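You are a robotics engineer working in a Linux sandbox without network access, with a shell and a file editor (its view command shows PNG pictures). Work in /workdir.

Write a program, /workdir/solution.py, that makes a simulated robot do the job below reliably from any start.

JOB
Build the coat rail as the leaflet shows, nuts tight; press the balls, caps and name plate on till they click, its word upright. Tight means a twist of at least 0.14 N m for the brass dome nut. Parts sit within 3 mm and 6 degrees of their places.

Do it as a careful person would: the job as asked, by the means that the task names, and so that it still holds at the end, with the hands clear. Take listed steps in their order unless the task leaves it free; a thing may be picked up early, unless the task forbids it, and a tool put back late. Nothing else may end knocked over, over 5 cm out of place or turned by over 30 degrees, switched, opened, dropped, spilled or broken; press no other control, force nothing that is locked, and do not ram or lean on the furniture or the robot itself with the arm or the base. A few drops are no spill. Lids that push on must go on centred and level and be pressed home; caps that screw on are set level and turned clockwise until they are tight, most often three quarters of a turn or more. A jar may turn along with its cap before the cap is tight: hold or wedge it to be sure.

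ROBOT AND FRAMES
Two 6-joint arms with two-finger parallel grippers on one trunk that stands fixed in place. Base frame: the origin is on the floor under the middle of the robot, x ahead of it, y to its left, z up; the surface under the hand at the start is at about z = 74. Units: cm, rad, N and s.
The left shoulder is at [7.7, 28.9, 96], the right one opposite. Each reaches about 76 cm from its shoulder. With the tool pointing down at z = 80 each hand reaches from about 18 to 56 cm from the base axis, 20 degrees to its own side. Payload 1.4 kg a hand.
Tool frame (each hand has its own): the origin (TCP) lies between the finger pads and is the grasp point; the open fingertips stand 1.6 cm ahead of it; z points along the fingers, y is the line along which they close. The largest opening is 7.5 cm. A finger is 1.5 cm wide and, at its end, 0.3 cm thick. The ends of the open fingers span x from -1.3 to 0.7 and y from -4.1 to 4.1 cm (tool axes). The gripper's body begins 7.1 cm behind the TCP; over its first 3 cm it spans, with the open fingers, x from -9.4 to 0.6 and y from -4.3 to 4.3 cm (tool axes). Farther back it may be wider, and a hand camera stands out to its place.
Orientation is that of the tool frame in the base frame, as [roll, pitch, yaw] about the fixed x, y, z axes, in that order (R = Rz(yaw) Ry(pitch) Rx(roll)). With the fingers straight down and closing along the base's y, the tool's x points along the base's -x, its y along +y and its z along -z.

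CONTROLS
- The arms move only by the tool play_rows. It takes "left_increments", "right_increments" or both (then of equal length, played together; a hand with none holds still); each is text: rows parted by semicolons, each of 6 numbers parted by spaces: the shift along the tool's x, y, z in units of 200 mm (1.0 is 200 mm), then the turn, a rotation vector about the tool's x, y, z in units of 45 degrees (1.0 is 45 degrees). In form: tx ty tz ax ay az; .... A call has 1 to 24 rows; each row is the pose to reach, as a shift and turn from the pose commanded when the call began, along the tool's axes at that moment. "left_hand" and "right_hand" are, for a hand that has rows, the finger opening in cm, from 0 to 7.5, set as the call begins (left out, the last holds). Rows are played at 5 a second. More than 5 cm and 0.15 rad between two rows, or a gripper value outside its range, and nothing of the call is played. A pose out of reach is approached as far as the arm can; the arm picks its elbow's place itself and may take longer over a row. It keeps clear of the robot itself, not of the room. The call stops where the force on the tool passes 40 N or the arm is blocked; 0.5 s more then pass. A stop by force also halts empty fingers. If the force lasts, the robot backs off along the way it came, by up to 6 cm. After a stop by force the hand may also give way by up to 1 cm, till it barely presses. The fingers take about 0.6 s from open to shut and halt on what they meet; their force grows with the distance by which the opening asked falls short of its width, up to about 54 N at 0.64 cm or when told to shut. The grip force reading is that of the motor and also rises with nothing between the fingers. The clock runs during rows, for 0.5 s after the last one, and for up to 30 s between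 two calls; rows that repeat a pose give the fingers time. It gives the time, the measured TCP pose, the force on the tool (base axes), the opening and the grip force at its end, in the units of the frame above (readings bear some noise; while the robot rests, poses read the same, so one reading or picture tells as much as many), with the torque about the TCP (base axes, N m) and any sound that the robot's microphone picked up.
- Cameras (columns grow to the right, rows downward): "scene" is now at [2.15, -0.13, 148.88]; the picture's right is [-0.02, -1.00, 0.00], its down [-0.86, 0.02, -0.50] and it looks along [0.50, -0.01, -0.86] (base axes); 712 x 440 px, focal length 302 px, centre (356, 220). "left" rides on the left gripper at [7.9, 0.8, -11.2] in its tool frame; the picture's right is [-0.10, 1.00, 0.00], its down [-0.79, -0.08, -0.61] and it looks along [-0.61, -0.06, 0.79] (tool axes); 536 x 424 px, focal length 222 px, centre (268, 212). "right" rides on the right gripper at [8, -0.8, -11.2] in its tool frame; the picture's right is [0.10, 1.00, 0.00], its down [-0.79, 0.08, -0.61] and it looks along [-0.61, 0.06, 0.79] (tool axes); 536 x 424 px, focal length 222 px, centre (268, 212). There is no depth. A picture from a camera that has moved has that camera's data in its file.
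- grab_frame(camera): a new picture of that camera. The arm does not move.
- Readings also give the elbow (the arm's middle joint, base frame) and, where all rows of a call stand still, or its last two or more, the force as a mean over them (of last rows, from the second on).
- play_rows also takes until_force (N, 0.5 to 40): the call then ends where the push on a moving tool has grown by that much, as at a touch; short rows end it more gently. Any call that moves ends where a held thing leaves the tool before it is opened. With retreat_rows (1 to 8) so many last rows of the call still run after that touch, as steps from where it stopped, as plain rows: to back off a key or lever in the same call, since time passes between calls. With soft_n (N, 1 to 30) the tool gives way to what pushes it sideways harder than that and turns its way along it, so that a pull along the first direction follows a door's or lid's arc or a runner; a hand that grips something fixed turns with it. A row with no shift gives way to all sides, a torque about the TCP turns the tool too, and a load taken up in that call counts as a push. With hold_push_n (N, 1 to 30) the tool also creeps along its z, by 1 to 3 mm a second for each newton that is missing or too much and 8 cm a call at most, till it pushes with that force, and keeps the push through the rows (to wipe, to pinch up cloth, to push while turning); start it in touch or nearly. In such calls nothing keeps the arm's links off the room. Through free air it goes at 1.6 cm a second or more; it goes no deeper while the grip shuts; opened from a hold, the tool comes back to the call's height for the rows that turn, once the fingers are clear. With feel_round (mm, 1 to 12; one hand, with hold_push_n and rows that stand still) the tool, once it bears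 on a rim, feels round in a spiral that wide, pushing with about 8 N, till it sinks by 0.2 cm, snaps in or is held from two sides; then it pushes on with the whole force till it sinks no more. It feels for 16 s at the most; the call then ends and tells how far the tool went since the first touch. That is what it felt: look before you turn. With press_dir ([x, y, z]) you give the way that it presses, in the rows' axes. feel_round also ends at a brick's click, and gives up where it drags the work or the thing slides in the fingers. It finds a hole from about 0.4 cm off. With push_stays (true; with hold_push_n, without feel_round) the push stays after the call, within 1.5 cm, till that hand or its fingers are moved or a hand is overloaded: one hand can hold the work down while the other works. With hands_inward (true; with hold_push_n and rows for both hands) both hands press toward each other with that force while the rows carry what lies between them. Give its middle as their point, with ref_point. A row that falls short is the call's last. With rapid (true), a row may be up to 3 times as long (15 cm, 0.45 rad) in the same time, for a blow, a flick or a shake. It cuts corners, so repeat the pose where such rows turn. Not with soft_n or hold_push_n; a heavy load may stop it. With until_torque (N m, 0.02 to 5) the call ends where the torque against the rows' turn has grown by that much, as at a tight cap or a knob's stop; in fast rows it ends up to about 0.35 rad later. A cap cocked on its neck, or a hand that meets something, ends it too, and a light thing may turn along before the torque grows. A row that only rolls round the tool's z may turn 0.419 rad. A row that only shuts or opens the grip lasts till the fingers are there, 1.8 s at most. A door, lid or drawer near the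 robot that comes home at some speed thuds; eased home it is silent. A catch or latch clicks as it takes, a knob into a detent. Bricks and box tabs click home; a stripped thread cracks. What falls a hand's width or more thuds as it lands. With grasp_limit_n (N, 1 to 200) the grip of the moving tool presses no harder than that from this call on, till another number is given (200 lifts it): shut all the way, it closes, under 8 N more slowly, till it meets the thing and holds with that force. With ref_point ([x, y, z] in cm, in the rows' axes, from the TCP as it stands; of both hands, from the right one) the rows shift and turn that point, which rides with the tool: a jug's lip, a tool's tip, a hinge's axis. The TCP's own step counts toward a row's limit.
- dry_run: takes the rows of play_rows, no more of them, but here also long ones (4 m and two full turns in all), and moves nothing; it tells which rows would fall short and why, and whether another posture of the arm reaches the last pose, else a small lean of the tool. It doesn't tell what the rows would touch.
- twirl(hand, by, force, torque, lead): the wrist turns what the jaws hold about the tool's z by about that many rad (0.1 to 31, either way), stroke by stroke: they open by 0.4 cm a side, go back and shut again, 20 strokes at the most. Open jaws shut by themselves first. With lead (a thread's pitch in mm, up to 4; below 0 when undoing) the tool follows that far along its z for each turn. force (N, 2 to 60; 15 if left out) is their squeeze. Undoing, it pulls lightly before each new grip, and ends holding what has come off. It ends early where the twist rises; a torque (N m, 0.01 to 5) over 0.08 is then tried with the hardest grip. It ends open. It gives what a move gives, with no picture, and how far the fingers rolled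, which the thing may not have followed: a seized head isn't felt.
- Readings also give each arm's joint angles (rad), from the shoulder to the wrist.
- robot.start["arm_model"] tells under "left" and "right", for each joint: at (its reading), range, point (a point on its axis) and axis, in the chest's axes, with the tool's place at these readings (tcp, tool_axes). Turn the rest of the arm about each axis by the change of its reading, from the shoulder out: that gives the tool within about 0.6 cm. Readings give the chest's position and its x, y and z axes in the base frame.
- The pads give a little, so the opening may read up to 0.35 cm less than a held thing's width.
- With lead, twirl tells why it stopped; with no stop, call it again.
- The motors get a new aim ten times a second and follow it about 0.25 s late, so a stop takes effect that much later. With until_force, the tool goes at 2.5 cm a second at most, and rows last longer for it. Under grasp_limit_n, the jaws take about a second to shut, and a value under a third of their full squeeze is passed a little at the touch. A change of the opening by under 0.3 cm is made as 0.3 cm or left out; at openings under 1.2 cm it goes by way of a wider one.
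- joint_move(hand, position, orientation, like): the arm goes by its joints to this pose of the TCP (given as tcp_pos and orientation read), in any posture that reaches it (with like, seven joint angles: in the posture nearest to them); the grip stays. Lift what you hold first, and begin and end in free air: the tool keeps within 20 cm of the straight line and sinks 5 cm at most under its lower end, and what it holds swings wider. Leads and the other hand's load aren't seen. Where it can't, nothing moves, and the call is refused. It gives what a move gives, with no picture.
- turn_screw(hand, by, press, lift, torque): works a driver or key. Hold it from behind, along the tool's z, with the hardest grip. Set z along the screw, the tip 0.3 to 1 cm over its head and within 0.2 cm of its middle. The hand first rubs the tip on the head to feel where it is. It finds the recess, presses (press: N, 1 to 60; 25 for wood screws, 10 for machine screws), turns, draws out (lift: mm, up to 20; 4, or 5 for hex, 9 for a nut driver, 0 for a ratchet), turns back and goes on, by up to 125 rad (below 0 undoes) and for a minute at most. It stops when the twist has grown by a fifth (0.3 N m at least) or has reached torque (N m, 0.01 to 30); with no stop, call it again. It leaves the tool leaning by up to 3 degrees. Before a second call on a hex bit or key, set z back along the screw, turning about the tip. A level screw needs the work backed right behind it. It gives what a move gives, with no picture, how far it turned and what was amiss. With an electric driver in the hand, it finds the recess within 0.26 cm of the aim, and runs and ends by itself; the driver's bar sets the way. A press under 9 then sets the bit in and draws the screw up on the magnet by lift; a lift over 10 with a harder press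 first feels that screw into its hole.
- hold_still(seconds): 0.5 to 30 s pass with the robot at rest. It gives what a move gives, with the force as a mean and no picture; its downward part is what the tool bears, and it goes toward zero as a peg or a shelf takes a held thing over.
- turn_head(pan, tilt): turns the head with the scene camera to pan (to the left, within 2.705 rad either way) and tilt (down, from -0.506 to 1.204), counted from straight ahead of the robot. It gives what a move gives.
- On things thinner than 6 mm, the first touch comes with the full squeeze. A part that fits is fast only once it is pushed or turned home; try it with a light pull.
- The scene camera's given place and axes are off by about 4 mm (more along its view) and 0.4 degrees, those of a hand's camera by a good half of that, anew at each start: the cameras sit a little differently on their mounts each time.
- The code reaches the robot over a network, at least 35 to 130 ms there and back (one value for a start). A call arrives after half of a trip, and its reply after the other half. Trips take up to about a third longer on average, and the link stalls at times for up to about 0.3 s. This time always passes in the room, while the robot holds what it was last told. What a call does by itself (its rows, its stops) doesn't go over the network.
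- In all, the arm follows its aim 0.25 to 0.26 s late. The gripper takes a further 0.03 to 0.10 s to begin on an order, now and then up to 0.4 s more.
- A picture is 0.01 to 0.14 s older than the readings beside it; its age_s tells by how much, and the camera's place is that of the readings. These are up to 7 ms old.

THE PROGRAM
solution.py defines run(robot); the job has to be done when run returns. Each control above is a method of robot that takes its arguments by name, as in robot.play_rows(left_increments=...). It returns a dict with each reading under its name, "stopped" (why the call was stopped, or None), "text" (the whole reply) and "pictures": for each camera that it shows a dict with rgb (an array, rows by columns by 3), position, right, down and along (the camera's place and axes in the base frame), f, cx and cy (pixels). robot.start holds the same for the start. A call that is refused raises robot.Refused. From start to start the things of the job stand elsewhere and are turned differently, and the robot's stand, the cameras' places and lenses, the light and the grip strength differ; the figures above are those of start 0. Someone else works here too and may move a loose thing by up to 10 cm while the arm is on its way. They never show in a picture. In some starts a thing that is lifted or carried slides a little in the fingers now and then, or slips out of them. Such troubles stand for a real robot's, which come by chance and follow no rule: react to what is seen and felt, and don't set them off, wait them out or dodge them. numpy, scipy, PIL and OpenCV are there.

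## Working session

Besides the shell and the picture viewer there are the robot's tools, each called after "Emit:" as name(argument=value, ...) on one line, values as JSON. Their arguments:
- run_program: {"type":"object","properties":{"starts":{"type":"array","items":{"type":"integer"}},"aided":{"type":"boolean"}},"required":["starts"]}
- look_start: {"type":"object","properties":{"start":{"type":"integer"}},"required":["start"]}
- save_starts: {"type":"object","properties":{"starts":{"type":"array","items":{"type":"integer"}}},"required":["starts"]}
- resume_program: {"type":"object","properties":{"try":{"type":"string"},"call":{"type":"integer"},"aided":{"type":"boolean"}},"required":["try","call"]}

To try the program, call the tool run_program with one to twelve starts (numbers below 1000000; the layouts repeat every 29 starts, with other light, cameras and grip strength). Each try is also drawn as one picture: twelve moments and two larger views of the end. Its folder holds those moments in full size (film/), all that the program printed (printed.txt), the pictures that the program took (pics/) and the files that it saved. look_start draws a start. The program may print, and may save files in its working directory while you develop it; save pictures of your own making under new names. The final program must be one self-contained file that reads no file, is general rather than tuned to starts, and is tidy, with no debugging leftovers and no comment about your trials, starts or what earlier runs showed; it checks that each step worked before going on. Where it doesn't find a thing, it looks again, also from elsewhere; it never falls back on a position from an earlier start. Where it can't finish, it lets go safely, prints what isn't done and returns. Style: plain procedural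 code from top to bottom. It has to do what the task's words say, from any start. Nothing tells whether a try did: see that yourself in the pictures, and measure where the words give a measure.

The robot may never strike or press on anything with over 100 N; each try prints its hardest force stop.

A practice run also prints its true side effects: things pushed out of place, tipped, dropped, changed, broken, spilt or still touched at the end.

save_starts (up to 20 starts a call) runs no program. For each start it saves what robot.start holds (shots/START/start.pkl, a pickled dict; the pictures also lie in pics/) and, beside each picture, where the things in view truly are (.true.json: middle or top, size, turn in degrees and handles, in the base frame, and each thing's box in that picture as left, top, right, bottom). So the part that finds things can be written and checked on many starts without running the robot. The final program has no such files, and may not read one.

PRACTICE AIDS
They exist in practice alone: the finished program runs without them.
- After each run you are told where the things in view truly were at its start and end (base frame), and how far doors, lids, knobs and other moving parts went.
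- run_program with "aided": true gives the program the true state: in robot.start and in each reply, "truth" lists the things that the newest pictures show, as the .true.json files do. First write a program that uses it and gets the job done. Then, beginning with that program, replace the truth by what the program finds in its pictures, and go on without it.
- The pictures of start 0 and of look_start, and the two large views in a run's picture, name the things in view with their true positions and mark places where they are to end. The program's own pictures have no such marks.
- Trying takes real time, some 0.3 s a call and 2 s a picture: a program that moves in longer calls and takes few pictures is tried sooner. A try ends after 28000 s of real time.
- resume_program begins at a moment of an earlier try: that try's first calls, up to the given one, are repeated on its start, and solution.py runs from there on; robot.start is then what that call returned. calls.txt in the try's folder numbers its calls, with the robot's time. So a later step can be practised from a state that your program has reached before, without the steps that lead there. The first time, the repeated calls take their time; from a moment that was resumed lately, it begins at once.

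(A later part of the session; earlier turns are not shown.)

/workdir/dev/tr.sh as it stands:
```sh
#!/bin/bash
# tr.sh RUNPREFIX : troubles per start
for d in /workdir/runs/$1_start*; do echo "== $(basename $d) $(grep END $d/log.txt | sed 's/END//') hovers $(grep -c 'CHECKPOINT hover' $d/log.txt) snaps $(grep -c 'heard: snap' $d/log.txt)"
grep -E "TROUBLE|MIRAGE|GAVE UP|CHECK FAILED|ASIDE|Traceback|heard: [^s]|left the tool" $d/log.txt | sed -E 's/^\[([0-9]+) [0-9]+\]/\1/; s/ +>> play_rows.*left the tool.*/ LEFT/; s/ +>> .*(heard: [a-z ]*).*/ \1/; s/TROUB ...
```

Emit:
run_program(starts=[200,201,202,203,204,205,206,207,208,209,210,211])

```text
start 200: the program ran to its end; ended at 2228 s after 1377 calls; force stops 0; side effects: none; picture: runs/043_start200/film.png
truly, at the start (base frame, cm): red back plate middle [30.3, 13.1, 75.7], turned -92.0 degrees; swan neck hook middle [37.1, 45.2, 77.3], turned -124.0 degrees; yellow back plate middle [30.8, 27.1, 75.7], turned -92.0 degrees; swan neck hook middle [56.6, 20.7, 77.3], turned -15.0 degrees; green back plate middle [30.0, 6.1, 75.7], turned -92.0 degrees; swan neck hook middle [56.2, 37.0, 77.3], turned -52.0 degrees; blue back plate middle [30.5, 20.1, 75.7], turned -92.0 degrees; swan neck hook middle [56.5, 46.6, 77.3], turned 124.0 degrees; brass dome nut middle [48.0, -32.3, 75.7], turned -91.0 degrees; white ball middle [56.6, 0.9, 75.0], turned 135.0 degrees; brass dome nut middle [32.9, -7.5, 74.9], turned 25.0 degrees; white ball middle [56.2, -30.4, 75.0], turned -144.0 degrees; brass dome nut middle [40.6, -25.5, 76.1], turned -2.0 degrees; white ball middle [28.2, -16.7, 75.0], turned 79.0 degrees; brass dome nut middle [43.2, -14.8, 74.9], turned 161.0 degrees; white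 ball middle [27.0, -3.3, 75.0], turned 67.0 degrees
truly, at the end (base frame, cm): red back plate middle [44.7, 24.4, 76.8], turned -90.0 degrees; swan neck hook middle [43.2, 16.5, 80.3], turned -90.0 degrees; yellow back plate middle [44.7, 16.4, 76.8], turned -91.0 degrees; swan neck hook middle [43.1, -4.5, 80.3], turned -90.0 degrees; green back plate middle [44.7, 3.5, 76.8], turned -90.0 degrees; swan neck hook middle [43.2, 24.4, 80.3], turned -90.0 degrees; blue back plate middle [44.7, -4.5, 76.8], turned -90.0 degrees; swan neck hook middle [43.1, 3.4, 80.3], turned -90.0 degrees; brass dome nut middle [45.8, 3.4, 78.3], turned -124.0 degrees; white ball middle [41.5, -4.5, 84.0], turned 134.0 degrees; brass dome nut middle [45.8, 24.4, 78.3], turned -115.0 degrees; white ball middle [41.5, 3.4, 84.0], turned 6.0 degrees; brass dome nut middle [45.8, -4.6, 78.3], turned -11.0 degrees; white ball middle [41.6, 16.5, 84.0], turned 139.0 degrees; brass dome nut middle [45.8, 16.4, 78.3], turned 114.0 degrees; white ball middle [41.6, 24.4, 84.0], turned 128.0 degrees
The coat rail is built.

start 201: the program ran to its end; ended at 2924 s after 1884 calls; force stops 0; side effects: none; picture: runs/043_start201/film.png
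truly, at the start (base frame, cm): red back plate middle [39.4, 1.1, 75.7], turned -95.0 degrees; swan neck hook middle [35.8, 36.7, 77.3], turned -159.0 degrees; yellow back plate middle [40.6, 15.1, 75.7], turned -95.0 degrees; swan neck hook middle [69.8, 31.7, 77.3], turned 148.0 degrees; green back plate middle [38.9, -5.9, 75.7], turned -95.0 degrees; swan neck hook middle [58.9, 57.3, 77.3], turned -129.0 degrees; blue back plate middle [40.0, 8.1, 75.7], turned -95.0 degrees; swan neck hook middle [54.5, 46.3, 77.3], turned 29.0 degrees; brass dome nut middle [48.1, -37.5, 74.9], turned 33.0 degrees; white ball middle [50.8, -14.7, 75.0], turned 168.0 degrees; brass dome nut middle [58.8, -29.7, 76.1], turned 79.0 degrees; white ball middle [56.4, -24.6, 75.9], turned 83.0 degrees; brass dome nut middle [39.5, -34.6, 75.2], turned 147.0 degrees; brass dome nut middle [31.5, 3.1, 74.9], turned 1.0 degrees; white ball middle [62.5, -7.4, 75.0], turned 69.0 degrees; copper cover cap middle [54.3, -31.1, 76.3], turned -90.0 degrees
truly, at the end (base frame, cm): red back plate middle [54.6, 24.5, 76.8], turned -90.0 degrees; swan neck hook middle [53.1, 16.5, 80.3], turned -91.0 degrees; yellow back plate middle [54.6, 16.6, 76.8], turned -90.0 degrees; swan neck hook middle [53.2, -4.5, 80.3], turned -88.0 degrees; green back plate middle [54.6, 3.5, 76.8], turned -90.0 degrees; swan neck hook middle [53.1, 3.5, 80.3], turned -90.0 degrees; blue back plate middle [54.7, -4.4, 76.8], turned -91.0 degrees; swan neck hook middle [53.2, 24.6, 80.3], turned -90.0 degrees; white ball middle [51.5, 24.5, 84.0], turned -22.0 degrees; brass dome nut middle [55.8, -4.5, 78.3], turned -20.0 degrees; white ball middle [51.5, 16.5, 84.0], turned 154.0 degrees; brass dome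 nut middle [55.8, 16.5, 78.3], turned -103.0 degrees; white ball middle [51.5, 3.5, 84.0], turned 40.0 degrees; brass dome nut middle [55.8, 24.5, 78.3], turned 124.0 degrees; white ball middle [51.5, -4.6, 84.0], turned -144.0 degrees; copper cover cap middle [54.0, -9.2, 77.2], turned -70.0 degrees
The coat rail is built.

start 202: the program ran to its end; ended at 2422 s after 1553 calls; force stops 0; side effects: none; picture: runs/043_start202/film.png
truly, at the start (base frame, cm): red back plate middle [24.9, 5.7, 75.7], turned -89.0 degrees; swan neck hook middle [52.8, 55.3, 77.3], turned 7.0 degrees; yellow back plate middle [24.8, 19.7, 75.7], turned -89.0 degrees; swan neck hook middle [25.0, 32.3, 77.3], turned -119.0 degrees; green back plate middle [25.0, -1.3, 75.7], turned -89.0 degrees; swan neck hook middle [34.9, 42.3, 77.3], turned 27.0 degrees; blue back plate middle [24.9, 12.7, 75.7], turned -89.0 degrees; swan neck hook middle [42.3, 52.6, 77.3], turned 134.0 degrees; brass dome nut middle [35.1, 10.5, 74.9], turned -67.0 degrees; white ball middle [30.5, -15.5, 75.0], turned -16.0 degrees; brass dome nut middle [38.0, -17.7, 75.7], turned -128.0 degrees; white ball middle [54.5, -20.7, 75.0], turned 58.0 degrees; brass dome nut middle [54.5, -14.6, 74.9], turned 24.0 degrees; white ball middle [24.2, -12.4, 75.1], turned -5.0 degrees; brass dome nut middle [59.7, -18.0, 74.9], turned -101.0 degrees; white ball middle [35.0, -37.8, 75.0], turned 52.0 degrees
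truly, at the end (base frame, cm): red back plate middle [44.6, 24.5, 76.8], turned -90.0 degrees; swan neck hook middle [43.1, -4.5, 80.3], turned -90.0 degrees; yellow back plate middle [44.6, 16.5, 76.8], turned -90.0 degrees; swan neck hook middle [43.1, 16.6, 80.3], turned -92.0 degrees; green back plate middle [44.6, 3.5, 76.8], turned -90.0 degrees; swan neck hook middle [43.2, 24.5, 80.3], turned -90.0 degrees; blue back plate middle [44.6, -4.5, 76.8], turned -91.0 degrees; swan neck hook middle [43.1, 3.5, 80.3], turned -91.0 degrees; brass dome nut middle [45.8, 24.5, 78.3], turned 4.0 degrees; white ball middle [41.5, 16.6, 84.0], turned 53.0 degrees; brass dome nut middle [45.8, 3.5, 78.3], turned -164.0 degrees; white ball middle [41.5, 3.5, 84.0], turned 13.0 degrees; brass dome nut middle [45.8, 16.5, 78.3], turned 60.0 degrees; white ball middle [41.6, 24.5, 84.0], turned 15.0 degrees; brass dome nut middle [45.8, -4.5, 78.3], turned -39.0 degrees; white ball middle [41.5, -4.5, 84.0], turned 32.0 degrees
The coat rail is built.

start 203: the program ran to its end; ended at 3079 s after 1973 calls; force stops 0; side effects: none; picture: runs/043_start203/film.png
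truly, at the start (base frame, cm): red back plate middle [40.7, 13.0, 75.7], turned -90.0 degrees; swan neck hook middle [48.6, 45.2, 77.3], turned 95.0 degrees; yellow back plate middle [40.7, 26.9, 75.7], turned -90.0 degrees; swan neck hook middle [66.1, 22.2, 77.3], turned -37.0 degrees; green back plate middle [40.7, 5.9, 75.7], turned -90.0 degrees; swan neck hook middle [47.9, 52.4, 77.3], turned 115.0 degrees; blue back plate middle [40.7, 19.9, 75.7], turned -90.0 degrees; swan neck hook middle [38.1, 47.3, 77.3], turned -8.0 degrees; brass dome nut middle [35.5, 3.9, 75.1], turned 83.0 degrees; brass dome nut middle [38.0, -23.7, 74.9], turned -32.0 degrees; white ball middle [41.4, -37.6, 75.0], turned -2.0 degrees; brass dome nut middle [64.5, -8.5, 74.9], turned -35.0 degrees; white ball middle [45.9, 8.2, 75.1], turned -93.0 degrees; brass dome nut middle [40.3, 9.9, 75.6], turned 142.0 degrees; white ball middle [67.4, -16.5, 75.0], turned -115.0 degrees; copper cover cap middle [57.3, -36.3, 76.3], turned -92.0 degrees
truly, at the end (base frame, cm): red back plate middle [54.6, 24.5, 76.8], turned -90.0 degrees; swan neck hook middle [53.1, 24.5, 80.3], turned -90.0 degrees; yellow back plate middle [54.7, 16.6, 76.8], turned -90.0 degrees; swan neck hook middle [53.2, 3.5, 80.3], turned -90.0 degrees; green back plate middle [54.7, 3.5, 76.8], turned -90.0 degrees; swan neck hook middle [53.2, -4.5, 80.3], turned -88.0 degrees; blue back plate middle [54.7, -4.5, 76.8], turned -90.0 degrees; swan neck hook middle [53.1, 16.5, 80.3], turned -90.0 degrees; brass dome nut middle [55.8, 24.5, 78.3], turned -21.0 degrees; white ball middle [51.6, 3.5, 84.0], turned 119.0 degrees; brass dome nut middle [55.8, 3.5, 78.3], turned 68.0 degrees; white ball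 middle [51.6, -4.6, 84.0], turned 69.0 degrees; brass dome nut middle [55.8, -4.5, 78.3], turned -25.0 degrees; white ball middle [51.5, 24.5, 84.0], turned -24.0 degrees; brass dome nut middle [55.8, 16.5, 78.3], turned 94.0 degrees; white ball middle [51.5, 16.5, 84.0], turned -74.0 degrees
The coat rail is built.

start 204: the program ran to its end; ended at 2553 s after 1662 calls; force stops 0; side effects: none; picture: runs/043_start204/film.png
truly, at the start (base frame, cm): red back plate middle [36.9, 14.2, 75.7], turned -93.0 degrees; swan neck hook middle [34.2, 42.4, 77.3], turned 47.0 degrees; yellow back plate middle [37.6, 28.2, 75.7], turned -93.0 degrees; green back plate middle [36.5, 7.2, 75.7], turned -93.0 degrees; swan neck hook middle [37.3, 51.5, 77.3], turned -136.0 degrees; blue back plate middle [37.2, 21.2, 75.7], turned -93.0 degrees; swan neck hook middle [56.9, 51.5, 77.3], turned -177.0 degrees; brass dome nut middle [45.8, 12.0, 74.9], turned 116.0 degrees; white ball middle [51.5, -29.0, 75.0], turned 72.0 degrees; brass dome nut middle [30.5, -8.6, 74.9], turned -130.0 degrees; white ball middle [56.9, -5.1, 75.0], turned -17.0 degrees; brass dome nut middle [39.8, -4.6, 74.9], turned 73.0 degrees; white ball middle [41.2, -26.9, 75.0], turned 115.0 degrees; brass dome nut middle [43.0, 7.2, 74.9], turned -142.0 degrees; white ball middle [69.7, -10.9, 75.0], turned -158.0 degrees; copper cover cap middle [54.7, -22.5, 76.3], turned -90.0 degrees
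truly, at the end (base frame, cm): red back plate middle [54.7, 34.5, 76.8], turned -90.0 degrees; swan neck hook middle [53.1, 26.5, 80.3], turned -90.0 degrees; yellow back plate middle [54.7, 26.6, 76.8], turned -90.0 degrees; swan neck hook middle [53.2, 5.6, 80.3], turned -90.0 degrees; green back plate middle [54.7, 13.5, 76.8], turned -90.0 degrees; swan neck hook middle [53.2, 13.5, 80.3], turned -90.0 degrees; blue back plate middle [54.7, 5.5, 76.8], turned -91.0 degrees; swan neck hook middle [53.2, 34.5, 80.3], turned -90.0 degrees; brass dome nut middle [55.9, 34.5, 78.3], turned 85.0 degrees; white ball middle [51.6, 5.6, 84.0], turned 122.0 degrees; brass dome nut middle [55.9, 5.5, 78.3], turned 14.0 degrees; white ball middle [51.6, 34.5, 84.0], turned 63.0 degrees; brass dome nut middle [55.9, 13.5, 78.3], turned 126.0 degrees; white ball middle [51.6, 13.5, 84.0], turned -174.0 degrees; brass dome nut middle [55.9, 26.5, 78.3], turned -88.0 degrees; white ball middle [51.5, 26.5, 84.0], turned -135.0 degrees
The coat rail is built.

start 205: the program ran to its end; ended at 2477 s after 1592 calls; force stops 0; side effects: none; picture: runs/043_start205/film.png
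truly, at the start (base frame, cm): red back plate middle [27.7, 26.7, 75.7], turned -91.0 degrees; swan neck hook middle [64.2, 68.9, 77.3], turned -170.0 degrees; yellow back plate middle [27.9, 40.7, 75.7], turned -91.0 degrees; swan neck hook middle [44.0, 61.0, 77.3], turned -21.0 degrees; green back plate middle [27.6, 19.7, 75.7], turned -91.0 degrees; swan neck hook middle [29.0, 49.3, 77.3], turned -85.0 degrees; blue back plate middle [27.8, 33.7, 75.7], turned -91.0 degrees; swan neck hook middle [55.1, 66.6, 77.3], turned -78.0 degrees; brass dome nut middle [34.4, -11.3, 74.9], turned -39.0 degrees; white ball middle [27.2, -4.1, 75.0], turned 124.0 degrees; brass dome nut middle [19.1, 21.9, 74.9], turned -130.0 degrees; white ball middle [31.1, 5.0, 75.1], turned 64.0 degrees; brass dome nut middle [25.5, 0.9, 74.9], turned -132.0 degrees; white ball middle [44.8, -7.3, 76.0], turned 173.0 degrees; brass dome nut middle [52.9, -5.4, 75.7], turned 98.0 degrees; white ball middle [21.0, -3.1, 75.0], turned 64.0 degrees
truly, at the end (base frame, cm): red back plate middle [44.6, 44.5, 76.8], turned -90.0 degrees; swan neck hook middle [43.1, 15.5, 80.3], turned -89.0 degrees; yellow back plate middle [44.6, 36.5, 76.8], turned -90.0 degrees; swan neck hook middle [43.1, 44.5, 80.3], turned -90.0 degrees; green back plate middle [44.6, 23.5, 76.8], turned -90.0 degrees; swan neck hook middle [43.1, 36.5, 80.3], turned -90.0 degrees; blue back plate middle [44.7, 15.5, 76.8], turned -90.0 degrees; swan neck hook middle [43.1, 23.5, 80.3], turned -90.0 degrees; brass dome nut middle [45.8, 36.5, 78.3], turned 178.0 degrees; white ball middle [41.5, 36.5, 84.0], turned -176.0 degrees; brass dome nut middle [45.8, 15.5, 78.3], turned 88.0 degrees; white ball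 middle [41.5, 44.5, 84.0], turned -114.0 degrees; brass dome nut middle [45.8, 44.5, 78.3], turned 45.0 degrees; white ball middle [41.5, 23.5, 84.0], turned 104.0 degrees; brass dome nut middle [45.8, 23.5, 78.3], turned 64.0 degrees; white ball middle [41.5, 15.5, 84.0], turned -98.0 degrees
The coat rail is built.

start 206: the program ran to its end; ended at 2182 s after 1433 calls; force stops 0; side effects: none; picture: runs/043_start206/film.png
truly, at the start (base frame, cm): red back plate middle [34.4, 26.2, 75.7], turned -92.0 degrees; swan neck hook middle [35.0, 58.3, 77.3], turned -82.0 degrees; yellow back plate middle [34.8, 40.1, 75.7], turned -92.0 degrees; swan neck hook middle [41.0, 67.9, 77.3], turned -158.0 degrees; green back plate middle [34.2, 19.2, 75.7], turned -92.0 degrees; swan neck hook middle [31.9, 49.9, 77.3], turned -58.0 degrees; blue back plate middle [34.6, 33.1, 75.7], turned -92.0 degrees; swan neck hook middle [58.8, 57.7, 77.3], turned 3.0 degrees; brass dome nut middle [36.3, -23.3, 74.9], turned 174.0 degrees; white ball middle [26.6, -5.3, 75.0], turned -32.0 degrees; brass dome nut middle [44.9, -2.2, 75.7], turned 127.0 degrees; white ball middle [51.3, -21.5, 75.0], turned 38.0 degrees; brass dome nut middle [30.6, 5.4, 74.9], turned -149.0 degrees; white ball middle [59.1, 24.7, 75.0], turned 120.0 degrees; brass dome nut middle [31.1, 0.1, 74.9], turned -44.0 degrees; white ball middle [59.1, 10.1, 75.0], turned -117.0 degrees
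truly, at the end (base frame, cm): red back plate middle [49.6, 39.5, 76.8], turned -92.0 degrees; swan neck hook middle [48.1, 18.5, 80.3], turned -89.0 degrees; yellow back plate middle [49.6, 31.5, 76.8], turned -91.0 degrees; swan neck hook middle [48.1, 10.6, 80.3], turned -90.0 degrees; green back plate middle [49.6, 18.5, 76.8], turned -90.0 degrees; swan neck hook middle [48.2, 31.6, 80.3], turned -91.0 degrees; blue back plate middle [49.6, 10.5, 76.8], turned -90.0 degrees; swan neck hook middle [48.1, 39.5, 80.3], turned -91.0 degrees; brass dome nut middle [50.8, 10.5, 78.3], turned -122.0 degrees; white ball middle [46.5, 18.5, 84.0], turned 78.0 degrees; brass dome nut middle [50.8, 31.5, 78.3], turned -164.0 degrees; white ball middle [46.5, 10.6, 84.0], turned -12.0 degrees; brass dome nut middle [50.8, 39.5, 78.3], turned -63.0 degrees; white ball middle [46.5, 39.5, 84.0], turned 90.0 degrees; brass dome nut middle [50.8, 18.5, 78.3], turned 5.0 degrees; white ball middle [46.5, 31.6, 84.0], turned 123.0 degrees
The coat rail is built.

start 207: the program ran to its end; ended at 2582 s after 1720 calls; force stops 0; side effects: none; picture: runs/043_start207/film.png
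truly, at the start (base frame, cm): red back plate middle [38.4, 28.7, 75.7], turned -90.0 degrees; swan neck hook middle [35.6, 55.3, 77.3], turned -6.0 degrees; yellow back plate middle [38.4, 42.7, 75.7], turned -90.0 degrees; swan neck hook middle [51.3, 58.9, 77.3], turned -28.0 degrees; green back plate middle [38.4, 21.7, 75.7], turned -90.0 degrees; swan neck hook middle [57.6, 70.8, 77.3], turned 165.0 degrees; blue back plate middle [38.4, 35.7, 75.7], turned -90.0 degrees; swan neck hook middle [43.5, 73.1, 77.3], turned -71.0 degrees; brass dome nut middle [30.7, 23.5, 74.9], turned 69.0 degrees; white ball middle [65.5, 4.5, 75.0], turned 158.0 degrees; brass dome nut middle [34.7, 11.0, 74.9], turned 73.0 degrees; white ball middle [43.5, 13.0, 75.0], turned 17.0 degrees; brass dome nut middle [42.9, -17.8, 74.9], turned -76.0 degrees; white ball middle [65.1, -15.5, 75.0], turned 76.0 degrees; brass dome nut middle [64.2, 8.9, 74.9], turned -95.0 degrees; white ball middle [51.4, -21.3, 75.0], turned -140.0 degrees
truly, at the end (base frame, cm): red back plate middle [54.6, 39.5, 76.8], turned -90.0 degrees; swan neck hook middle [53.1, 31.5, 80.3], turned -89.0 degrees; yellow back plate middle [54.7, 31.6, 76.8], turned -90.0 degrees; swan neck hook middle [53.1, 39.5, 80.3], turned -88.0 degrees; green back plate middle [54.7, 18.6, 76.8], turned -90.0 degrees; swan neck hook middle [53.1, 18.5, 80.3], turned -90.0 degrees; blue back plate middle [54.7, 10.6, 76.8], turned -90.0 degrees; swan neck hook middle [53.2, 10.5, 80.3], turned -90.0 degrees; brass dome nut middle [55.9, 39.5, 78.3], turned -154.0 degrees; white ball middle [51.5, 39.4, 84.0], turned 114.0 degrees; brass dome nut middle [55.9, 31.5, 78.3], turned -158.0 degrees; white ball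 middle [51.5, 31.5, 84.0], turned 127.0 degrees; brass dome nut middle [55.8, 10.5, 78.3], turned -125.0 degrees; white ball middle [51.5, 18.5, 84.0], turned 86.0 degrees; brass dome nut middle [55.9, 18.5, 78.3], turned 83.0 degrees; white ball middle [51.6, 10.5, 84.0], turned -59.0 degrees
The coat rail is built.

start 208: the program ran to its end; ended at 2225 s after 1376 calls; force stops 0; side effects: none; picture: runs/043_start208/film.png
truly, at the start (base frame, cm): red back plate middle [29.2, 15.9, 75.7], turned -87.0 degrees; swan neck hook middle [48.1, 46.0, 77.3], turned 71.0 degrees; yellow back plate middle [28.6, 29.8, 75.7], turned -87.0 degrees; swan neck hook middle [55.4, 22.6, 77.3], turned 40.0 degrees; green back plate middle [29.6, 8.9, 75.7], turned -87.0 degrees; swan neck hook middle [59.9, 44.7, 77.3], turned -93.0 degrees; blue back plate middle [28.9, 22.9, 75.7], turned -87.0 degrees; swan neck hook middle [30.7, 42.6, 77.3], turned 10.0 degrees; brass dome nut middle [26.8, -28.1, 74.9], turned -165.0 degrees; white ball middle [19.4, 5.5, 75.0], turned 136.0 degrees; brass dome nut middle [20.1, -11.4, 74.9], turned -146.0 degrees; white ball middle [26.4, -20.9, 75.0], turned 142.0 degrees; brass dome nut middle [39.1, -16.4, 76.1], turned 180.0 degrees; white ball middle [32.1, -10.2, 75.0], turned -50.0 degrees; brass dome nut middle [28.5, 0.0, 74.8], turned 42.0 degrees; white ball middle [27.5, -9.7, 75.0], turned -169.0 degrees
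truly, at the end (base frame, cm): red back plate middle [44.6, 29.5, 76.8], turned -90.0 degrees; swan neck hook middle [43.1, 29.5, 80.3], turned -91.0 degrees; yellow back plate middle [44.6, 21.5, 76.8], turned -90.0 degrees; swan neck hook middle [43.1, 0.5, 80.3], turned -89.0 degrees; green back plate middle [44.5, 8.6, 76.8], turned -90.0 degrees; swan neck hook middle [43.1, 8.5, 80.3], turned -90.0 degrees; blue back plate middle [44.6, 0.5, 76.8], turned -90.0 degrees; swan neck hook middle [43.1, 21.5, 80.3], turned -90.0 degrees; brass dome nut middle [45.8, 0.5, 78.3], turned -124.0 degrees; white ball middle [41.4, 0.5, 84.0], turned -134.0 degrees; brass dome nut middle [45.8, 8.5, 78.3], turned -107.0 degrees; white ball middle [41.5, 8.5, 84.0], turned -127.0 degrees; brass dome nut middle [45.8, 21.5, 78.3], turned 180.0 degrees; white ball middle [41.5, 29.5, 84.0], turned 100.0 degrees; brass dome nut middle [45.8, 29.5, 78.3], turned 61.0 degrees; white ball middle [41.5, 21.5, 84.0], turned -29.0 degrees
The coat rail is built.

start 209: the program ran to its end; ended at 2170 s after 1464 calls; force stops 0; side effects: none; picture: runs/043_start209/film.png
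truly, at the start (base frame, cm): red back plate middle [29.8, 30.5, 75.7], turned -87.0 degrees; swan neck hook middle [37.9, 63.0, 77.3], turned 147.0 degrees; yellow back plate middle [29.1, 44.5, 75.7], turned -87.0 degrees; swan neck hook middle [28.9, 59.3, 77.3], turned -93.0 degrees; green back plate middle [30.1, 23.5, 75.7], turned -87.0 degrees; swan neck hook middle [29.6, 53.2, 77.3], turned 83.0 degrees; blue back plate middle [29.4, 37.5, 75.7], turned -87.0 degrees; swan neck hook middle [62.5, 75.8, 77.3], turned -113.0 degrees; brass dome nut middle [30.4, -1.4, 74.9], turned 1.0 degrees; white ball middle [31.1, -15.7, 75.0], turned 48.0 degrees; brass dome nut middle [53.2, -17.3, 74.9], turned -37.0 degrees; white ball middle [61.6, -13.5, 75.2], turned 66.0 degrees; brass dome nut middle [29.2, 17.9, 75.1], turned 84.0 degrees; white ball middle [40.2, 28.5, 75.0], turned -22.0 degrees; brass dome nut middle [31.9, 2.8, 74.9], turned 92.0 degrees; white ball middle [62.9, -6.2, 75.0], turned 126.0 degrees
truly, at the end (base frame, cm): red back plate middle [49.7, 44.6, 76.8], turned -90.0 degrees; swan neck hook middle [48.2, 44.5, 80.3], turned -90.0 degrees; yellow back plate middle [49.7, 36.5, 76.8], turned -90.0 degrees; swan neck hook middle [48.1, 23.6, 80.3], turned -91.0 degrees; green back plate middle [49.6, 23.5, 76.8], turned -91.0 degrees; swan neck hook middle [48.2, 36.6, 80.3], turned -90.0 degrees; blue back plate middle [49.6, 15.5, 76.8], turned -90.0 degrees; swan neck hook middle [48.1, 15.5, 80.3], turned -90.0 degrees; brass dome nut middle [50.8, 23.5, 78.3], turned 41.0 degrees; white ball middle [46.5, 15.5, 84.0], turned 118.0 degrees; brass dome nut middle [50.8, 15.5, 78.3], turned -9.0 degrees; white ball middle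 [46.5, 23.6, 84.0], turned 127.0 degrees; brass dome nut middle [50.8, 44.5, 78.3], turned 54.0 degrees; white ball middle [46.5, 44.5, 84.0], turned 18.0 degrees; brass dome nut middle [50.8, 36.5, 78.3], turned 141.0 degrees; white ball middle [46.5, 36.6, 84.0], turned -83.0 degrees
The coat rail is built.

start 210: the program ran to its end; ended at 7082 s after 3982 calls; force stops 0; side effects: none; picture: runs/043_start210/film.png
truly, at the start (base frame, cm): red back plate middle [28.5, 17.9, 75.7], turned -92.0 degrees; swan neck hook middle [25.1, 44.2, 77.3], turned -77.0 degrees; yellow back plate middle [28.9, 31.9, 75.7], turned -92.0 degrees; green back plate middle [28.2, 10.9, 75.7], turned -92.0 degrees; blue back plate middle [28.7, 24.9, 75.7], turned -92.0 degrees; swan neck hook middle [69.2, 56.2, 77.3], turned -119.0 degrees; brass dome nut middle [57.6, 5.0, 74.9], turned 109.0 degrees; white ball middle [38.3, -25.3, 75.0], turned -137.0 degrees; brass dome nut middle [44.2, -22.6, 74.9], turned -114.0 degrees; white ball middle [30.1, -6.1, 75.0], turned -49.0 degrees; brass dome nut middle [53.9, -15.6, 75.7], turned 78.0 degrees; white ball middle [40.2, -8.1, 76.0], turned 111.0 degrees; brass dome nut middle [28.9, 15.0, 75.4], turned 143.0 degrees; white ball middle [57.9, -1.9, 75.0], turned -68.0 degrees; copper cover cap middle [46.1, -15.3, 76.3], turned -87.0 degrees; copper cover cap middle [51.2, -3.8, 76.3], turned -87.0 degrees
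truly, at the end (base frame, cm): red back plate middle [44.6, 39.5, 76.8], turned -91.0 degrees; swan neck hook middle [43.2, 39.5, 80.3], turned -92.0 degrees; yellow back plate middle [44.6, 31.5, 76.8], turned -90.0 degrees; swan neck hook middle [43.1, 18.4, 80.3], turned -90.0 degrees; green back plate middle [44.7, 18.4, 76.8], turned -90.0 degrees; swan neck hook middle [43.2, 10.4, 80.3], turned -90.0 degrees; blue back plate middle [44.6, 10.5, 76.8], turned -90.0 degrees; swan neck hook middle [43.2, 31.5, 80.3], turned -91.0 degrees; brass dome nut middle [45.8, 39.5, 78.3], turned 37.0 degrees; white ball middle [38.3, -25.3, 75.0], turned -137.0 degrees; brass dome nut middle [44.2, -22.6, 74.9], turned -114.0 degrees; white ball middle [41.6, 39.6, 84.0], turned 102.0 degrees; brass dome nut middle [53.9, -15.6, 75.7], turned 78.0 degrees; white ball middle [40.2, -8.1, 76.0], turned 111.0 degrees; brass dome nut middle [45.8, 31.5, 78.3], turned 115.0 degrees; white ball middle [57.9, -1.9, 75.0], turned -68.0 degrees
  return _methods._mean(a, axis=axis, dtype=dtype,
  ret = um.true_divide(
solution.py:1367: RuntimeWarning: invalid value encountered in divide
  radii = 1.05 + peak @ offsets / peak.sum(1) / scale
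Gave up on nut 3: no loose nut is to be seen
Gave up on nut 4: no loose nut is to be seen
Gave up on ball 2: a ball is not where it was seen
Gave up on cap 2: no loose cap is to be seen
Not done: nut 3, nut 4, ball 2, ball 3, ball 4, cap 2

start 211: the program ran to its end; ended at 2441 s after 1636 calls; force stops 0; side effects: none; picture: runs/043_start211/film.png
truly, at the start (base frame, cm): red back plate middle [32.0, 28.9, 75.7], turned -92.0 degrees; swan neck hook middle [31.3, 56.5, 77.3], turned -29.0 degrees; yellow back plate middle [32.6, 42.9, 75.7], turned -92.0 degrees; swan neck hook middle [40.6, 65.4, 77.3], turned -124.0 degrees; green back plate middle [31.7, 21.9, 75.7], turned -92.0 degrees; blue back plate middle [32.3, 35.9, 75.7], turned -92.0 degrees; swan neck hook middle [55.5, 61.1, 77.3], turned 60.0 degrees; brass dome nut middle [51.7, -4.7, 75.7], turned -30.0 degrees; white ball middle [40.5, -19.6, 75.0], turned 28.0 degrees; brass dome nut middle [47.8, -18.2, 74.9], turned -9.0 degrees; white ball middle [61.7, -2.4, 75.0], turned 162.0 degrees; brass dome nut middle [64.7, 7.9, 74.8], turned -59.0 degrees; white ball middle [25.9, 3.9, 75.0], turned -101.0 degrees; brass dome nut middle [27.6, -2.0, 74.9], turned -78.0 degrees; white ball middle [39.5, 22.3, 75.0], turned 73.0 degrees; copper cover cap middle [47.8, -11.8, 76.3], turned -88.0 degrees
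truly, at the end (base frame, cm): red back plate middle [49.7, 44.5, 76.8], turned -91.0 degrees; swan neck hook middle [48.1, 36.6, 80.3], turned -90.0 degrees; yellow back plate middle [49.6, 36.5, 76.8], turned -90.0 degrees; swan neck hook middle [48.2, 23.6, 80.3], turned -89.0 degrees; green back plate middle [49.6, 23.5, 76.8], turned -90.0 degrees; swan neck hook middle [48.1, 15.5, 80.3], turned -90.0 degrees; blue back plate middle [49.6, 15.6, 76.8], turned -90.0 degrees; swan neck hook middle [48.1, 44.5, 80.3], turned -90.0 degrees; brass dome nut middle [50.8, 36.5, 78.3], turned 131.0 degrees; white ball middle [46.5, 15.5, 84.0], turned 79.0 degrees; brass dome nut middle [50.8, 15.5, 78.3], turned 35.0 degrees; white ball middle [46.5, 23.5, 84.0], turned 163.0 degrees; brass dome nut middle [50.8, 44.5, 78.3], turned -129.0 degrees; white ball middle [46.5, 36.6, 84.0], turned -41.0 degrees; brass dome nut middle [50.8, 23.5, 78.3], turned 75.0 degrees; white ball middle [46.5, 44.5, 84.0], turned 63.0 degrees
The coat rail is built.
```

```bash
cd /workdir/dev; ./tr.sh 043 2>/dev/null | cut -c1-260 | head -70
```

```text
== 043_start200 [1377 2228]  cpu 118 real 3213 hovers 19 snaps 7

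== 043_start201 [1884 2924]  cpu 161 real 4081 hovers 19 snaps 7
1488 MIRAGE a ball is not where it was seen;1501 MIRAGE a ball is not where it was seen;1516 MIRAGE a ball is not where it was seen;1526 MIRAGE a ball is not where it was seen;1534 MIRAGE a ball is not where it was seen;1543 MIRAGE a ball is not where it was s
== 043_start202 [1553 2422]  cpu 140 real 3429 hovers 19 snaps 7
942 MIRAGE a nut is not where it was seen;948 MIRAGE a nut is not where it was seen;954 MIRAGE a nut is not where it was seen;960 MIRAGE a nut is not where it was seen;
== 043_start203 [1973 3079]  cpu 160 real 4497 hovers 23 snaps 7
346 the plate is not held fit for its seat ;695 a nut is not where it was seen ;1066 a nut does not go on ;1270 MIRAGE a nut is not where it was seen;
== 043_start204 [1662 2553]  cpu 131 real 4071 hovers 21 snaps 7
1334 a ball does not snap in ;
== 043_start205 [1592 2477]  cpu 153 real 3405 hovers 19 snaps 7
789 MIRAGE a nut is not where it was seen;795 MIRAGE a nut is not where it was seen;803 MIRAGE a nut is not where it was seen;809 MIRAGE a nut is not where it was seen;817 MIRAGE a nut is not where it was seen;823 MIRAGE a nut is not where it was seen;829 MIRA
== 043_start206 [1433 2182]  cpu 117 real 3306 hovers 19 snaps 7

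== 043_start207 [1720 2581]  cpu 144 real 3989 hovers 21 snaps 7
560 LEFT;561 the hook has slipped ;665 LEFT;665 the arm was stopped on its way ;1219 a ball does not snap in ;
== 043_start208 [1376 2225]  cpu 118 real 3051 hovers 19 snaps 7

== 043_start209 [1464 2170]  cpu 121 real 3282 hovers 20 snaps 7

== 043_start210 [3982 7082]  cpu 643 real 6517 hovers 13 snaps 3
124 ASIDE nut [28.861 14.604 76.011];137 a nut is not where it was seen ;153 ASIDE nut [28.935 14.833 75.445];665 LEFT;665 the arm was stopped on its way ;716 LEFT;716 the arm was stopped on its way ;895 MIRAGE a nut is not where it was seen;901 MIRAGE a nut i
== 043_start211 [1636 2441]  cpu 146 real 3562 hovers 20 snaps 7
1321 a ball does not snap in ;
```

```bash
cd /workdir/dev; L=../runs/043_start210/log.txt; head -12 $L | cut -c1-900; grep -n "examine\|TROUBLE\|CHECKPOINT done" $L | cut -c1-170 | sed -n 1,90p
```

```text
[68 97] bundle 274 [(13, np.float64(-0.03)), (32, np.float64(0.01)), (55, np.float64(-0.0))] [78 25 18 25 27 54 26 23 44 36 15 12 25 25 21 29 14  4  3  0 29 26 28 37 16 45 17 24 27 33 38] 0.275 {'left': array([ 0.007, -0.006,  0.001,  0.017,  0.014,  0.029,  0.141,  0.158, -0.182,  0.006, -0.   , -0.   ,  0.035, -0.016,  0.028, -0.001,  0.   ]), 'right': array([ 0.001, -0.003,  0.002,  0.062,  0.006,  0.019, -0.194,  0.369,  0.385, -0.003, -0.001, -0.002, -0.063,  0.04 , -0.015,  0.002, -0.001])} [ 0.334 -0.236  0.203  0.003 -0.006 -0.003]
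[68 97] rail [0. 0. 0.] 0.000 [0. 0. 0. 0. 0. 0. 0. 0. 0. 0. 0. 0. 0. 0. 0.]
[68 97] CHECKPOINT calibrated call 68 cpu 19 real 139
[76 130]    word [0.928 0.931 0.931]
[76 130] examine left name [58.788 19.964 74.5  ] -> [58.405 20.046 74.574] tilt 0 yaw 169 [0.928 0.931 0.931]
[76 130] plan left staged 2.587 7.040 yaw -11 pitch 20 [5.54]
[78 132]    over [ 0.01  -0.161  0.067] 0.600
[81 135]    down [-0.065  0.031 -0.011] [-0.5  0.6  0.9]
[82 137]    shut 5.510 5.540
[84 138]    held [0.006 0.013 0.041] [-0.001 -0.025 -0.001] [0.51] 5.510
[84 138]    put [39. 57. 74.] tilt 0 0 2.513 2.513 0.000
[87 145]    lower 0.200 [-0.048 -0.014  0.201] [ 0.2  0.5 -0.1]
5:[76 130] examine left name [58.788 19.964 74.5  ] -> [58.405 20.046 74.574] tilt 0 yaw 169 [0.928 0.931 0.931]
15:[99 169] examine left nut [57.756  4.806 74.85 ] -> [57.645  4.936 74.997] tilt 0 yaw -0 [0.631 0.628 0.573]
28:[124 215] examine left red [28.758 17.769 75.7  ] -> [28.565 17.781 75.739] tilt 0 yaw -2 [0.546 0.615 0.681]
31:[130 224] examine left nut [28.861 14.604 76.011] -> [28.996 14.711 75.349] tilt 79 yaw -79 [0.286 0.358 0.472]
33:[137 242] examine right nut [28.996 14.711 75.349] -> [29.122 15.156 76.22 ] tilt 94 yaw -68 [0.108 0.18  0.126]
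34:[137 242] TROUBLE a nut is not where it was seen 
37:[153 283] examine left red [28.767 17.696 75.7  ] -> [28.543 17.768 75.673] tilt 0 yaw -2 [0.753 0.244 0.593]
41:[159 293] examine left nut [28.935 14.833 75.445] -> [28.987 14.689 75.398] tilt 68 yaw -85 [0.292 0.321 0.448]
53:[180 325] examine left red [28.543 17.768 75.673] -> [28.58  17.825 75.791] tilt 5 yaw -2 [0.687 0.422 0.723]
92:[231 376] CHECKPOINT done plate 0 call 231 cpu 49 real 432
93:[239 396] examine left yellow [28.783 31.799 75.7  ] -> [29.008 31.783 75.727] tilt 0 yaw -2 [0.41  0.538 0.46 ]
124:[282 440] CHECKPOINT done plate 1 call 282 cpu 56 real 507
125:[292 468] examine left green [28.314 10.711 75.7  ] -> [28.357 10.824 75.712] tilt 0 yaw -2 [0.643 0.296 0.608]
158:[335 512] CHECKPOINT done plate 2 call 335 cpu 65 real 591
159:[343 536] examine left blue [28.749 24.689 75.7  ] -> [28.799 24.786 75.739] tilt 0 yaw -2 [0.62  0.591 0.637]
193:[389 583] CHECKPOINT done plate 3 call 389 cpu 73 real 678
194:[397 605] examine left hook [25.225 43.982 77.   ] -> [25.305 44.107 77.017] tilt 0 yaw 13 [0.356 0.503 0.532]
230:[445 654] CHECKPOINT done hook 0 call 445 cpu 80 real 755
231:[453 672] examine left hook [69.212 56.115 77.   ] -> [69.182 56.276 77.021] tilt 0 yaw -29 [0.553 0.49  0.554]
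244:[476 708] examine left hook [ 26. -19.  77.] -> [ 26.06  -19.38   77.097] tilt 0 yaw -122 [0.515 0.441 0.554]
280:[525 765] CHECKPOINT done hook 1 call 525 cpu 88 real 876
281:[533 788] examine left hook [30.148 64.75  77.   ] -> [30.19  65.01  76.988] tilt 0 yaw 96 [0.493 0.477 0.527]
310:[574 834] CHECKPOINT done hook 2 call 574 cpu 97 real 949
311:[584 862] examine left hook [41.578 70.669 77.   ] -> [41.574 70.723 77.048] tilt 0 yaw 87 [0.546 0.471 0.498]
340:[627 915] CHECKPOINT done hook 3 call 627 cpu 107 real 1036
341:[636 935] examine left nut [57.464 49.798 74.85 ] -> [56.978 49.511 74.965] tilt 180 yaw 172 [0.54  0.578 0.253]
353:[657 965] examine left nut [27.    54.    75.068] -> [27.672 54.528 74.988] tilt 89 yaw -61 [0.526 0.495 0.467]
362:[665 977] TROUBLE the arm was stopped on its way 
365:[680 1003] examine left nut [28.57  42.928 74.85 ] -> [28.628 42.931 75.118] tilt 87 yaw 37 [0.516 0.4   0.551]
378:[702 1034] examine left nut [34.    66.    75.048] -> [34.072 66.141 74.83 ] tilt 0 yaw -0 [0.61 0.49 0.61]
387:[716 1054] TROUBLE the arm was stopped on its way 
390:[731 1079] examine left nut [50.892 56.851 74.85 ] -> [51.016 57.037 74.908] tilt 0 yaw -0 [0.573 0.567 0.572]
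433:[806 1232] CHECKPOINT done nut 0 call 806 cpu 118 real 1506
434:[814 1247] examine left nut [36.989 61.793 74.85 ] -> [37.015 61.868 74.834] tilt 0 yaw 0 [0.57  0.612 0.568]
476:[886 1398] CHECKPOINT done nut 1 call 886 cpu 121 real 1822
477:[895 1415] examine right nut [ 54.117 -15.9    75.75 ] -> [ 52.867 -17.15   74.   ] tilt 0 yaw 0 [0. 0. 0.]
479:[901 1423] examine right nut [ 44.348 -22.796  74.85 ] -> [ 43.098 -24.046  73.1  ] tilt 0 yaw 0 [0. 0. 0.]
481:[910 1442] examine left nut [38.296 -8.357 75.75 ] -> [39.122 -6.964 74.246] tilt 70 yaw 178 [0.066 0.065 0.086]
483:[916 1451] examine left nut [48.489  2.223 75.45 ] -> [49.119  2.889 74.606] tilt 112 yaw 1 [0.089 0.087 0.102]
485:[930 1474] examine left nut [68.311 20.858 74.85 ] -> [68.9   20.066 76.728] tilt 111 yaw -156 [0.127 0.187 0.02 ]
487:[942 1494] examine left nut [53.358 -3.22  75.75 ] -> [53.015 -2.005 74.506] tilt 0 yaw 0 [0.096 0.116 0.109]
489:[948 1505] examine left nut [67.128  6.465 74.85 ] -> [68.393  5.089 75.285] tilt 41 yaw 1 [0.114 0.169 0.101]
491:[956 1519] examine left nut [37.775 42.902 75.45 ] -> [37.954 41.851 75.371] tilt 87 yaw 174 [0.057 0.064 0.037]
493:[974 1557] examine left nut [49.548 47.111 74.85 ] -> [49.951 47.482 74.701] tilt 70 yaw 93 [0.107 0.048 0.103]
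495:[999 1606] TROUBLE no loose nut is to be seen 
498:[1015 1638] examine right nut [ 44.348 -22.786  74.85 ] -> [ 43.098 -24.036  73.1  ] tilt 0 yaw 0 [0. 0. 0.]
500:[1021 1647] examine right nut [ 54.76  -16.069  74.85 ] -> [ 53.51  -17.319  73.1  ] tilt 0 yaw 0 [0. 0. 0.]
502:[1029 1665] examine left nut [45.13  -9.775 75.75 ] -> [44.031 -8.617 75.448] tilt 0 yaw -0 [0.032 0.035 0.033]
504:[1035 1676] examine left nut [48.336  2.386 75.45 ] -> [49.644  2.74  74.408] tilt 109 yaw 6 [0.057 0.173 0.142]
506:[1053 1707] examine right nut [ 53.283 -10.788  75.75 ] -> [ 52.033 -12.038  74.   ] tilt 0 yaw 0 [0. 0. 0.]
508:[1062 1728] examine left nut [72.339  0.437 74.85 ] -> [73.946 -1.074 76.413] tilt 82 yaw 86 [0.051 0.034 0.016]
510:[1070 1748] examine right nut [52.998 -6.638 75.75 ] -> [51.748 -7.888 74.   ] tilt 0 yaw 0 [0. 0. 0.]
512:[1076 1757] examine right nut [53.113 -8.677 75.75 ] -> [51.863 -9.927 74.   ] tilt 0 yaw 0 [0. 0. 0.]
514:[1094 1792] examine left nut [67.485  7.996 74.85 ] -> [68.457  7.408 76.874] tilt 0 yaw -0 [0.117 0.083 0.128]
516:[1104 1808] examine left nut [37.92   3.956 75.45 ] -> [38.22   2.559 74.556] tilt 0 yaw -0 [0.13  0.148 0.12 ]
518:[1114 1823] examine left nut [49.946 20.266 75.45 ] -> [50.161 20.384 73.985] tilt 98 yaw 0 [0.108 0.063 0.078]
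520:[1120 1832] examine left nut [49.886 27.116 75.45 ] -> [49.959 27.263 75.932] tilt 70 yaw -12 [0.038 0.08  0.047]
522:[1141 1864] TROUBLE no loose nut is to be seen 
525:[1156 1894] examine right nut [ 54.76  -16.069  74.85 ] -> [ 53.51  -17.319  73.1  ] tilt 0 yaw 0 [0. 0. 0.]
527:[1163 1911] examine left nut [41.459 19.323 77.45 ] -> [41.08  18.214 75.757] tilt 111 yaw 14 [0.069 0.051 0.038]
529:[1171 1929] examine right nut [ 44.348 -22.93   74.85 ] -> [ 43.098 -24.18   73.1  ] tilt 0 yaw 0 [0. 0. 0.]
531:[1206 1986] examine left nut [49.432 -2.161 75.75 ] -> [50.531 -2.071 74.538] tilt 48 yaw -81 [0.097 0.081 0.116]
533:[1212 1996] examine left nut [46.756 -1.957 75.75 ] -> [46.208 -2.885 74.275] tilt 0 yaw 0 [0.078 0.055 0.041]
535:[1221 2012] examine left nut [66.527  6.538 74.85 ] -> [67.638  7.722 76.012] tilt 73 yaw -102 [0.169 0.071 0.084]
537:[1233 2039] examine left nut [21.479 -1.176 74.85 ] -> [20.288  0.091 76.501] tilt 68 yaw 170 [0.016 0.014 0.022]
539:[1239 2051] examine left nut [23.584  2.469 74.85 ] -> [22.442  1.288 73.242] tilt 98 yaw 170 [0.019 0.01  0.021]
541:[1245 2060] examine left nut [22.793 -3.139 74.85 ] -> [21.628 -4.348 73.31 ] tilt 64 yaw -100 [0.014 0.018 0.019]
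543:[1251 2070] examine left nut [24.524  4.766 74.85 ] -> [24.575  6.049 76.463] tilt 159 yaw 71 [0.032 0.017 0.046]
545:[1268 2102] TROUBLE no loose nut is to be seen 
548:[1284 2133] examine right nut [ 44.348 -22.93   74.85 ] -> [ 43.098 -24.18   73.1  ] tilt 0 yaw 0 [0. 0. 0.]
550:[1291 2149] examine left nut [41.353 19.302 77.45 ] -> [40.351 19.147 78.437] tilt 106 yaw -159 [0.066 0.046 0.065]
552:[1299 2167] examine right nut [ 54.117 -15.89   75.75 ] -> [ 52.867 -17.14   74.   ] tilt 0 yaw 0 [0. 0. 0.]
554:[1306 2185] examine left nut [41.247 17.252 77.45 ] -> [40.169 15.869 76.686] tilt 62 yaw -140 [0.053 0.083 0.088]
556:[1324 2216] examine right nut [53.154 -5.491 75.75 ] -> [51.904 -6.741 74.   ] tilt 0 yaw 0 [0. 0. 0.]
558:[1332 2233] examine left nut [49.725 -5.657 75.75 ] -> [49.293 -5.01  76.93 ] tilt 71 yaw 28 [0.048 0.028 0.109]
560:[1340 2252] examine right nut [51.463 -6.998 75.75 ] -> [50.213 -8.248 74.   ] tilt 0 yaw 0 [0. 0. 0.]
562:[1346 2262] examine right nut [53.361 -7.649 75.75 ] -> [52.111 -8.899 74.   ] tilt 0 yaw 0 [0. 0. 0.]
564:[1365 2297] examine left nut [52.94  -3.099 74.85 ] -> [53.021 -2.116 74.548] tilt 0 yaw 0 [0.1   0.132 0.045]
566:[1372 2309] examine left nut [67.585  7.28  74.85 ] -> [67.588  6.508 76.409] tilt 131 yaw 10 [0.221 0.064 0.151]
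568:[1380 2320] examine left nut [49.495 16.577 75.45 ] -> [50.134 16.628 74.335] tilt 112 yaw 1 [0.104 0.134 0.1  ]
570:[1387 2333] examine left nut [49.843 18.887 75.45 ] -> [50.325 20.24  75.599] tilt 82 yaw 171 [0.097 0.068 0.096]
572:[1396 2348] examine left nut [32.355 -2.762 75.75 ] -> [33.318 -2.884 75.365] tilt 0 yaw -0 [0.101 0.117 0.05 ]
574:[1421 2387] TROUBLE no loose nut is to be seen 
577:[1436 2414] examine right nut [ 44.348 -22.93   74.85 ] -> [ 43.098 -24.18   73.1  ] tilt 0 yaw 0 [0. 0. 0.]
579:[1443 2428] examine left nut [46.332 20.865 77.45 ] -> [47.135 21.437 76.873] tilt 41 yaw 106 [0.087 0.097 0.164]
581:[1450 2443] examine right nut [ 54.117 -15.89   75.75 ] -> [ 52.867 -17.14   74.   ] tilt 0 yaw 0 [0. 0. 0.]
583:[1469 2473] examine left nut [37.825 45.114 74.85 ] -> [37.636 44.416 75.631] tilt 0 yaw 0 [0.103 0.11  0.05 ]
585:[1495 2518] examine left nut [66.665  7.563 74.85 ] -> [67.765  6.35  76.664] tilt 120 yaw -126 [0.171 0.103 0.055]
587:[1507 2545] examine left nut [35.896 -2.567 75.75 ] -> [35.666 -2.838 74.714] tilt 0 yaw 0 [0.061 0.043 0.068]
589:[1513 2553] examine left nut [32.289 -2.731 75.75 ] -> [32.65  -2.998 74.287] tilt 65 yaw 5 [0.073 0.232 0.059]
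```

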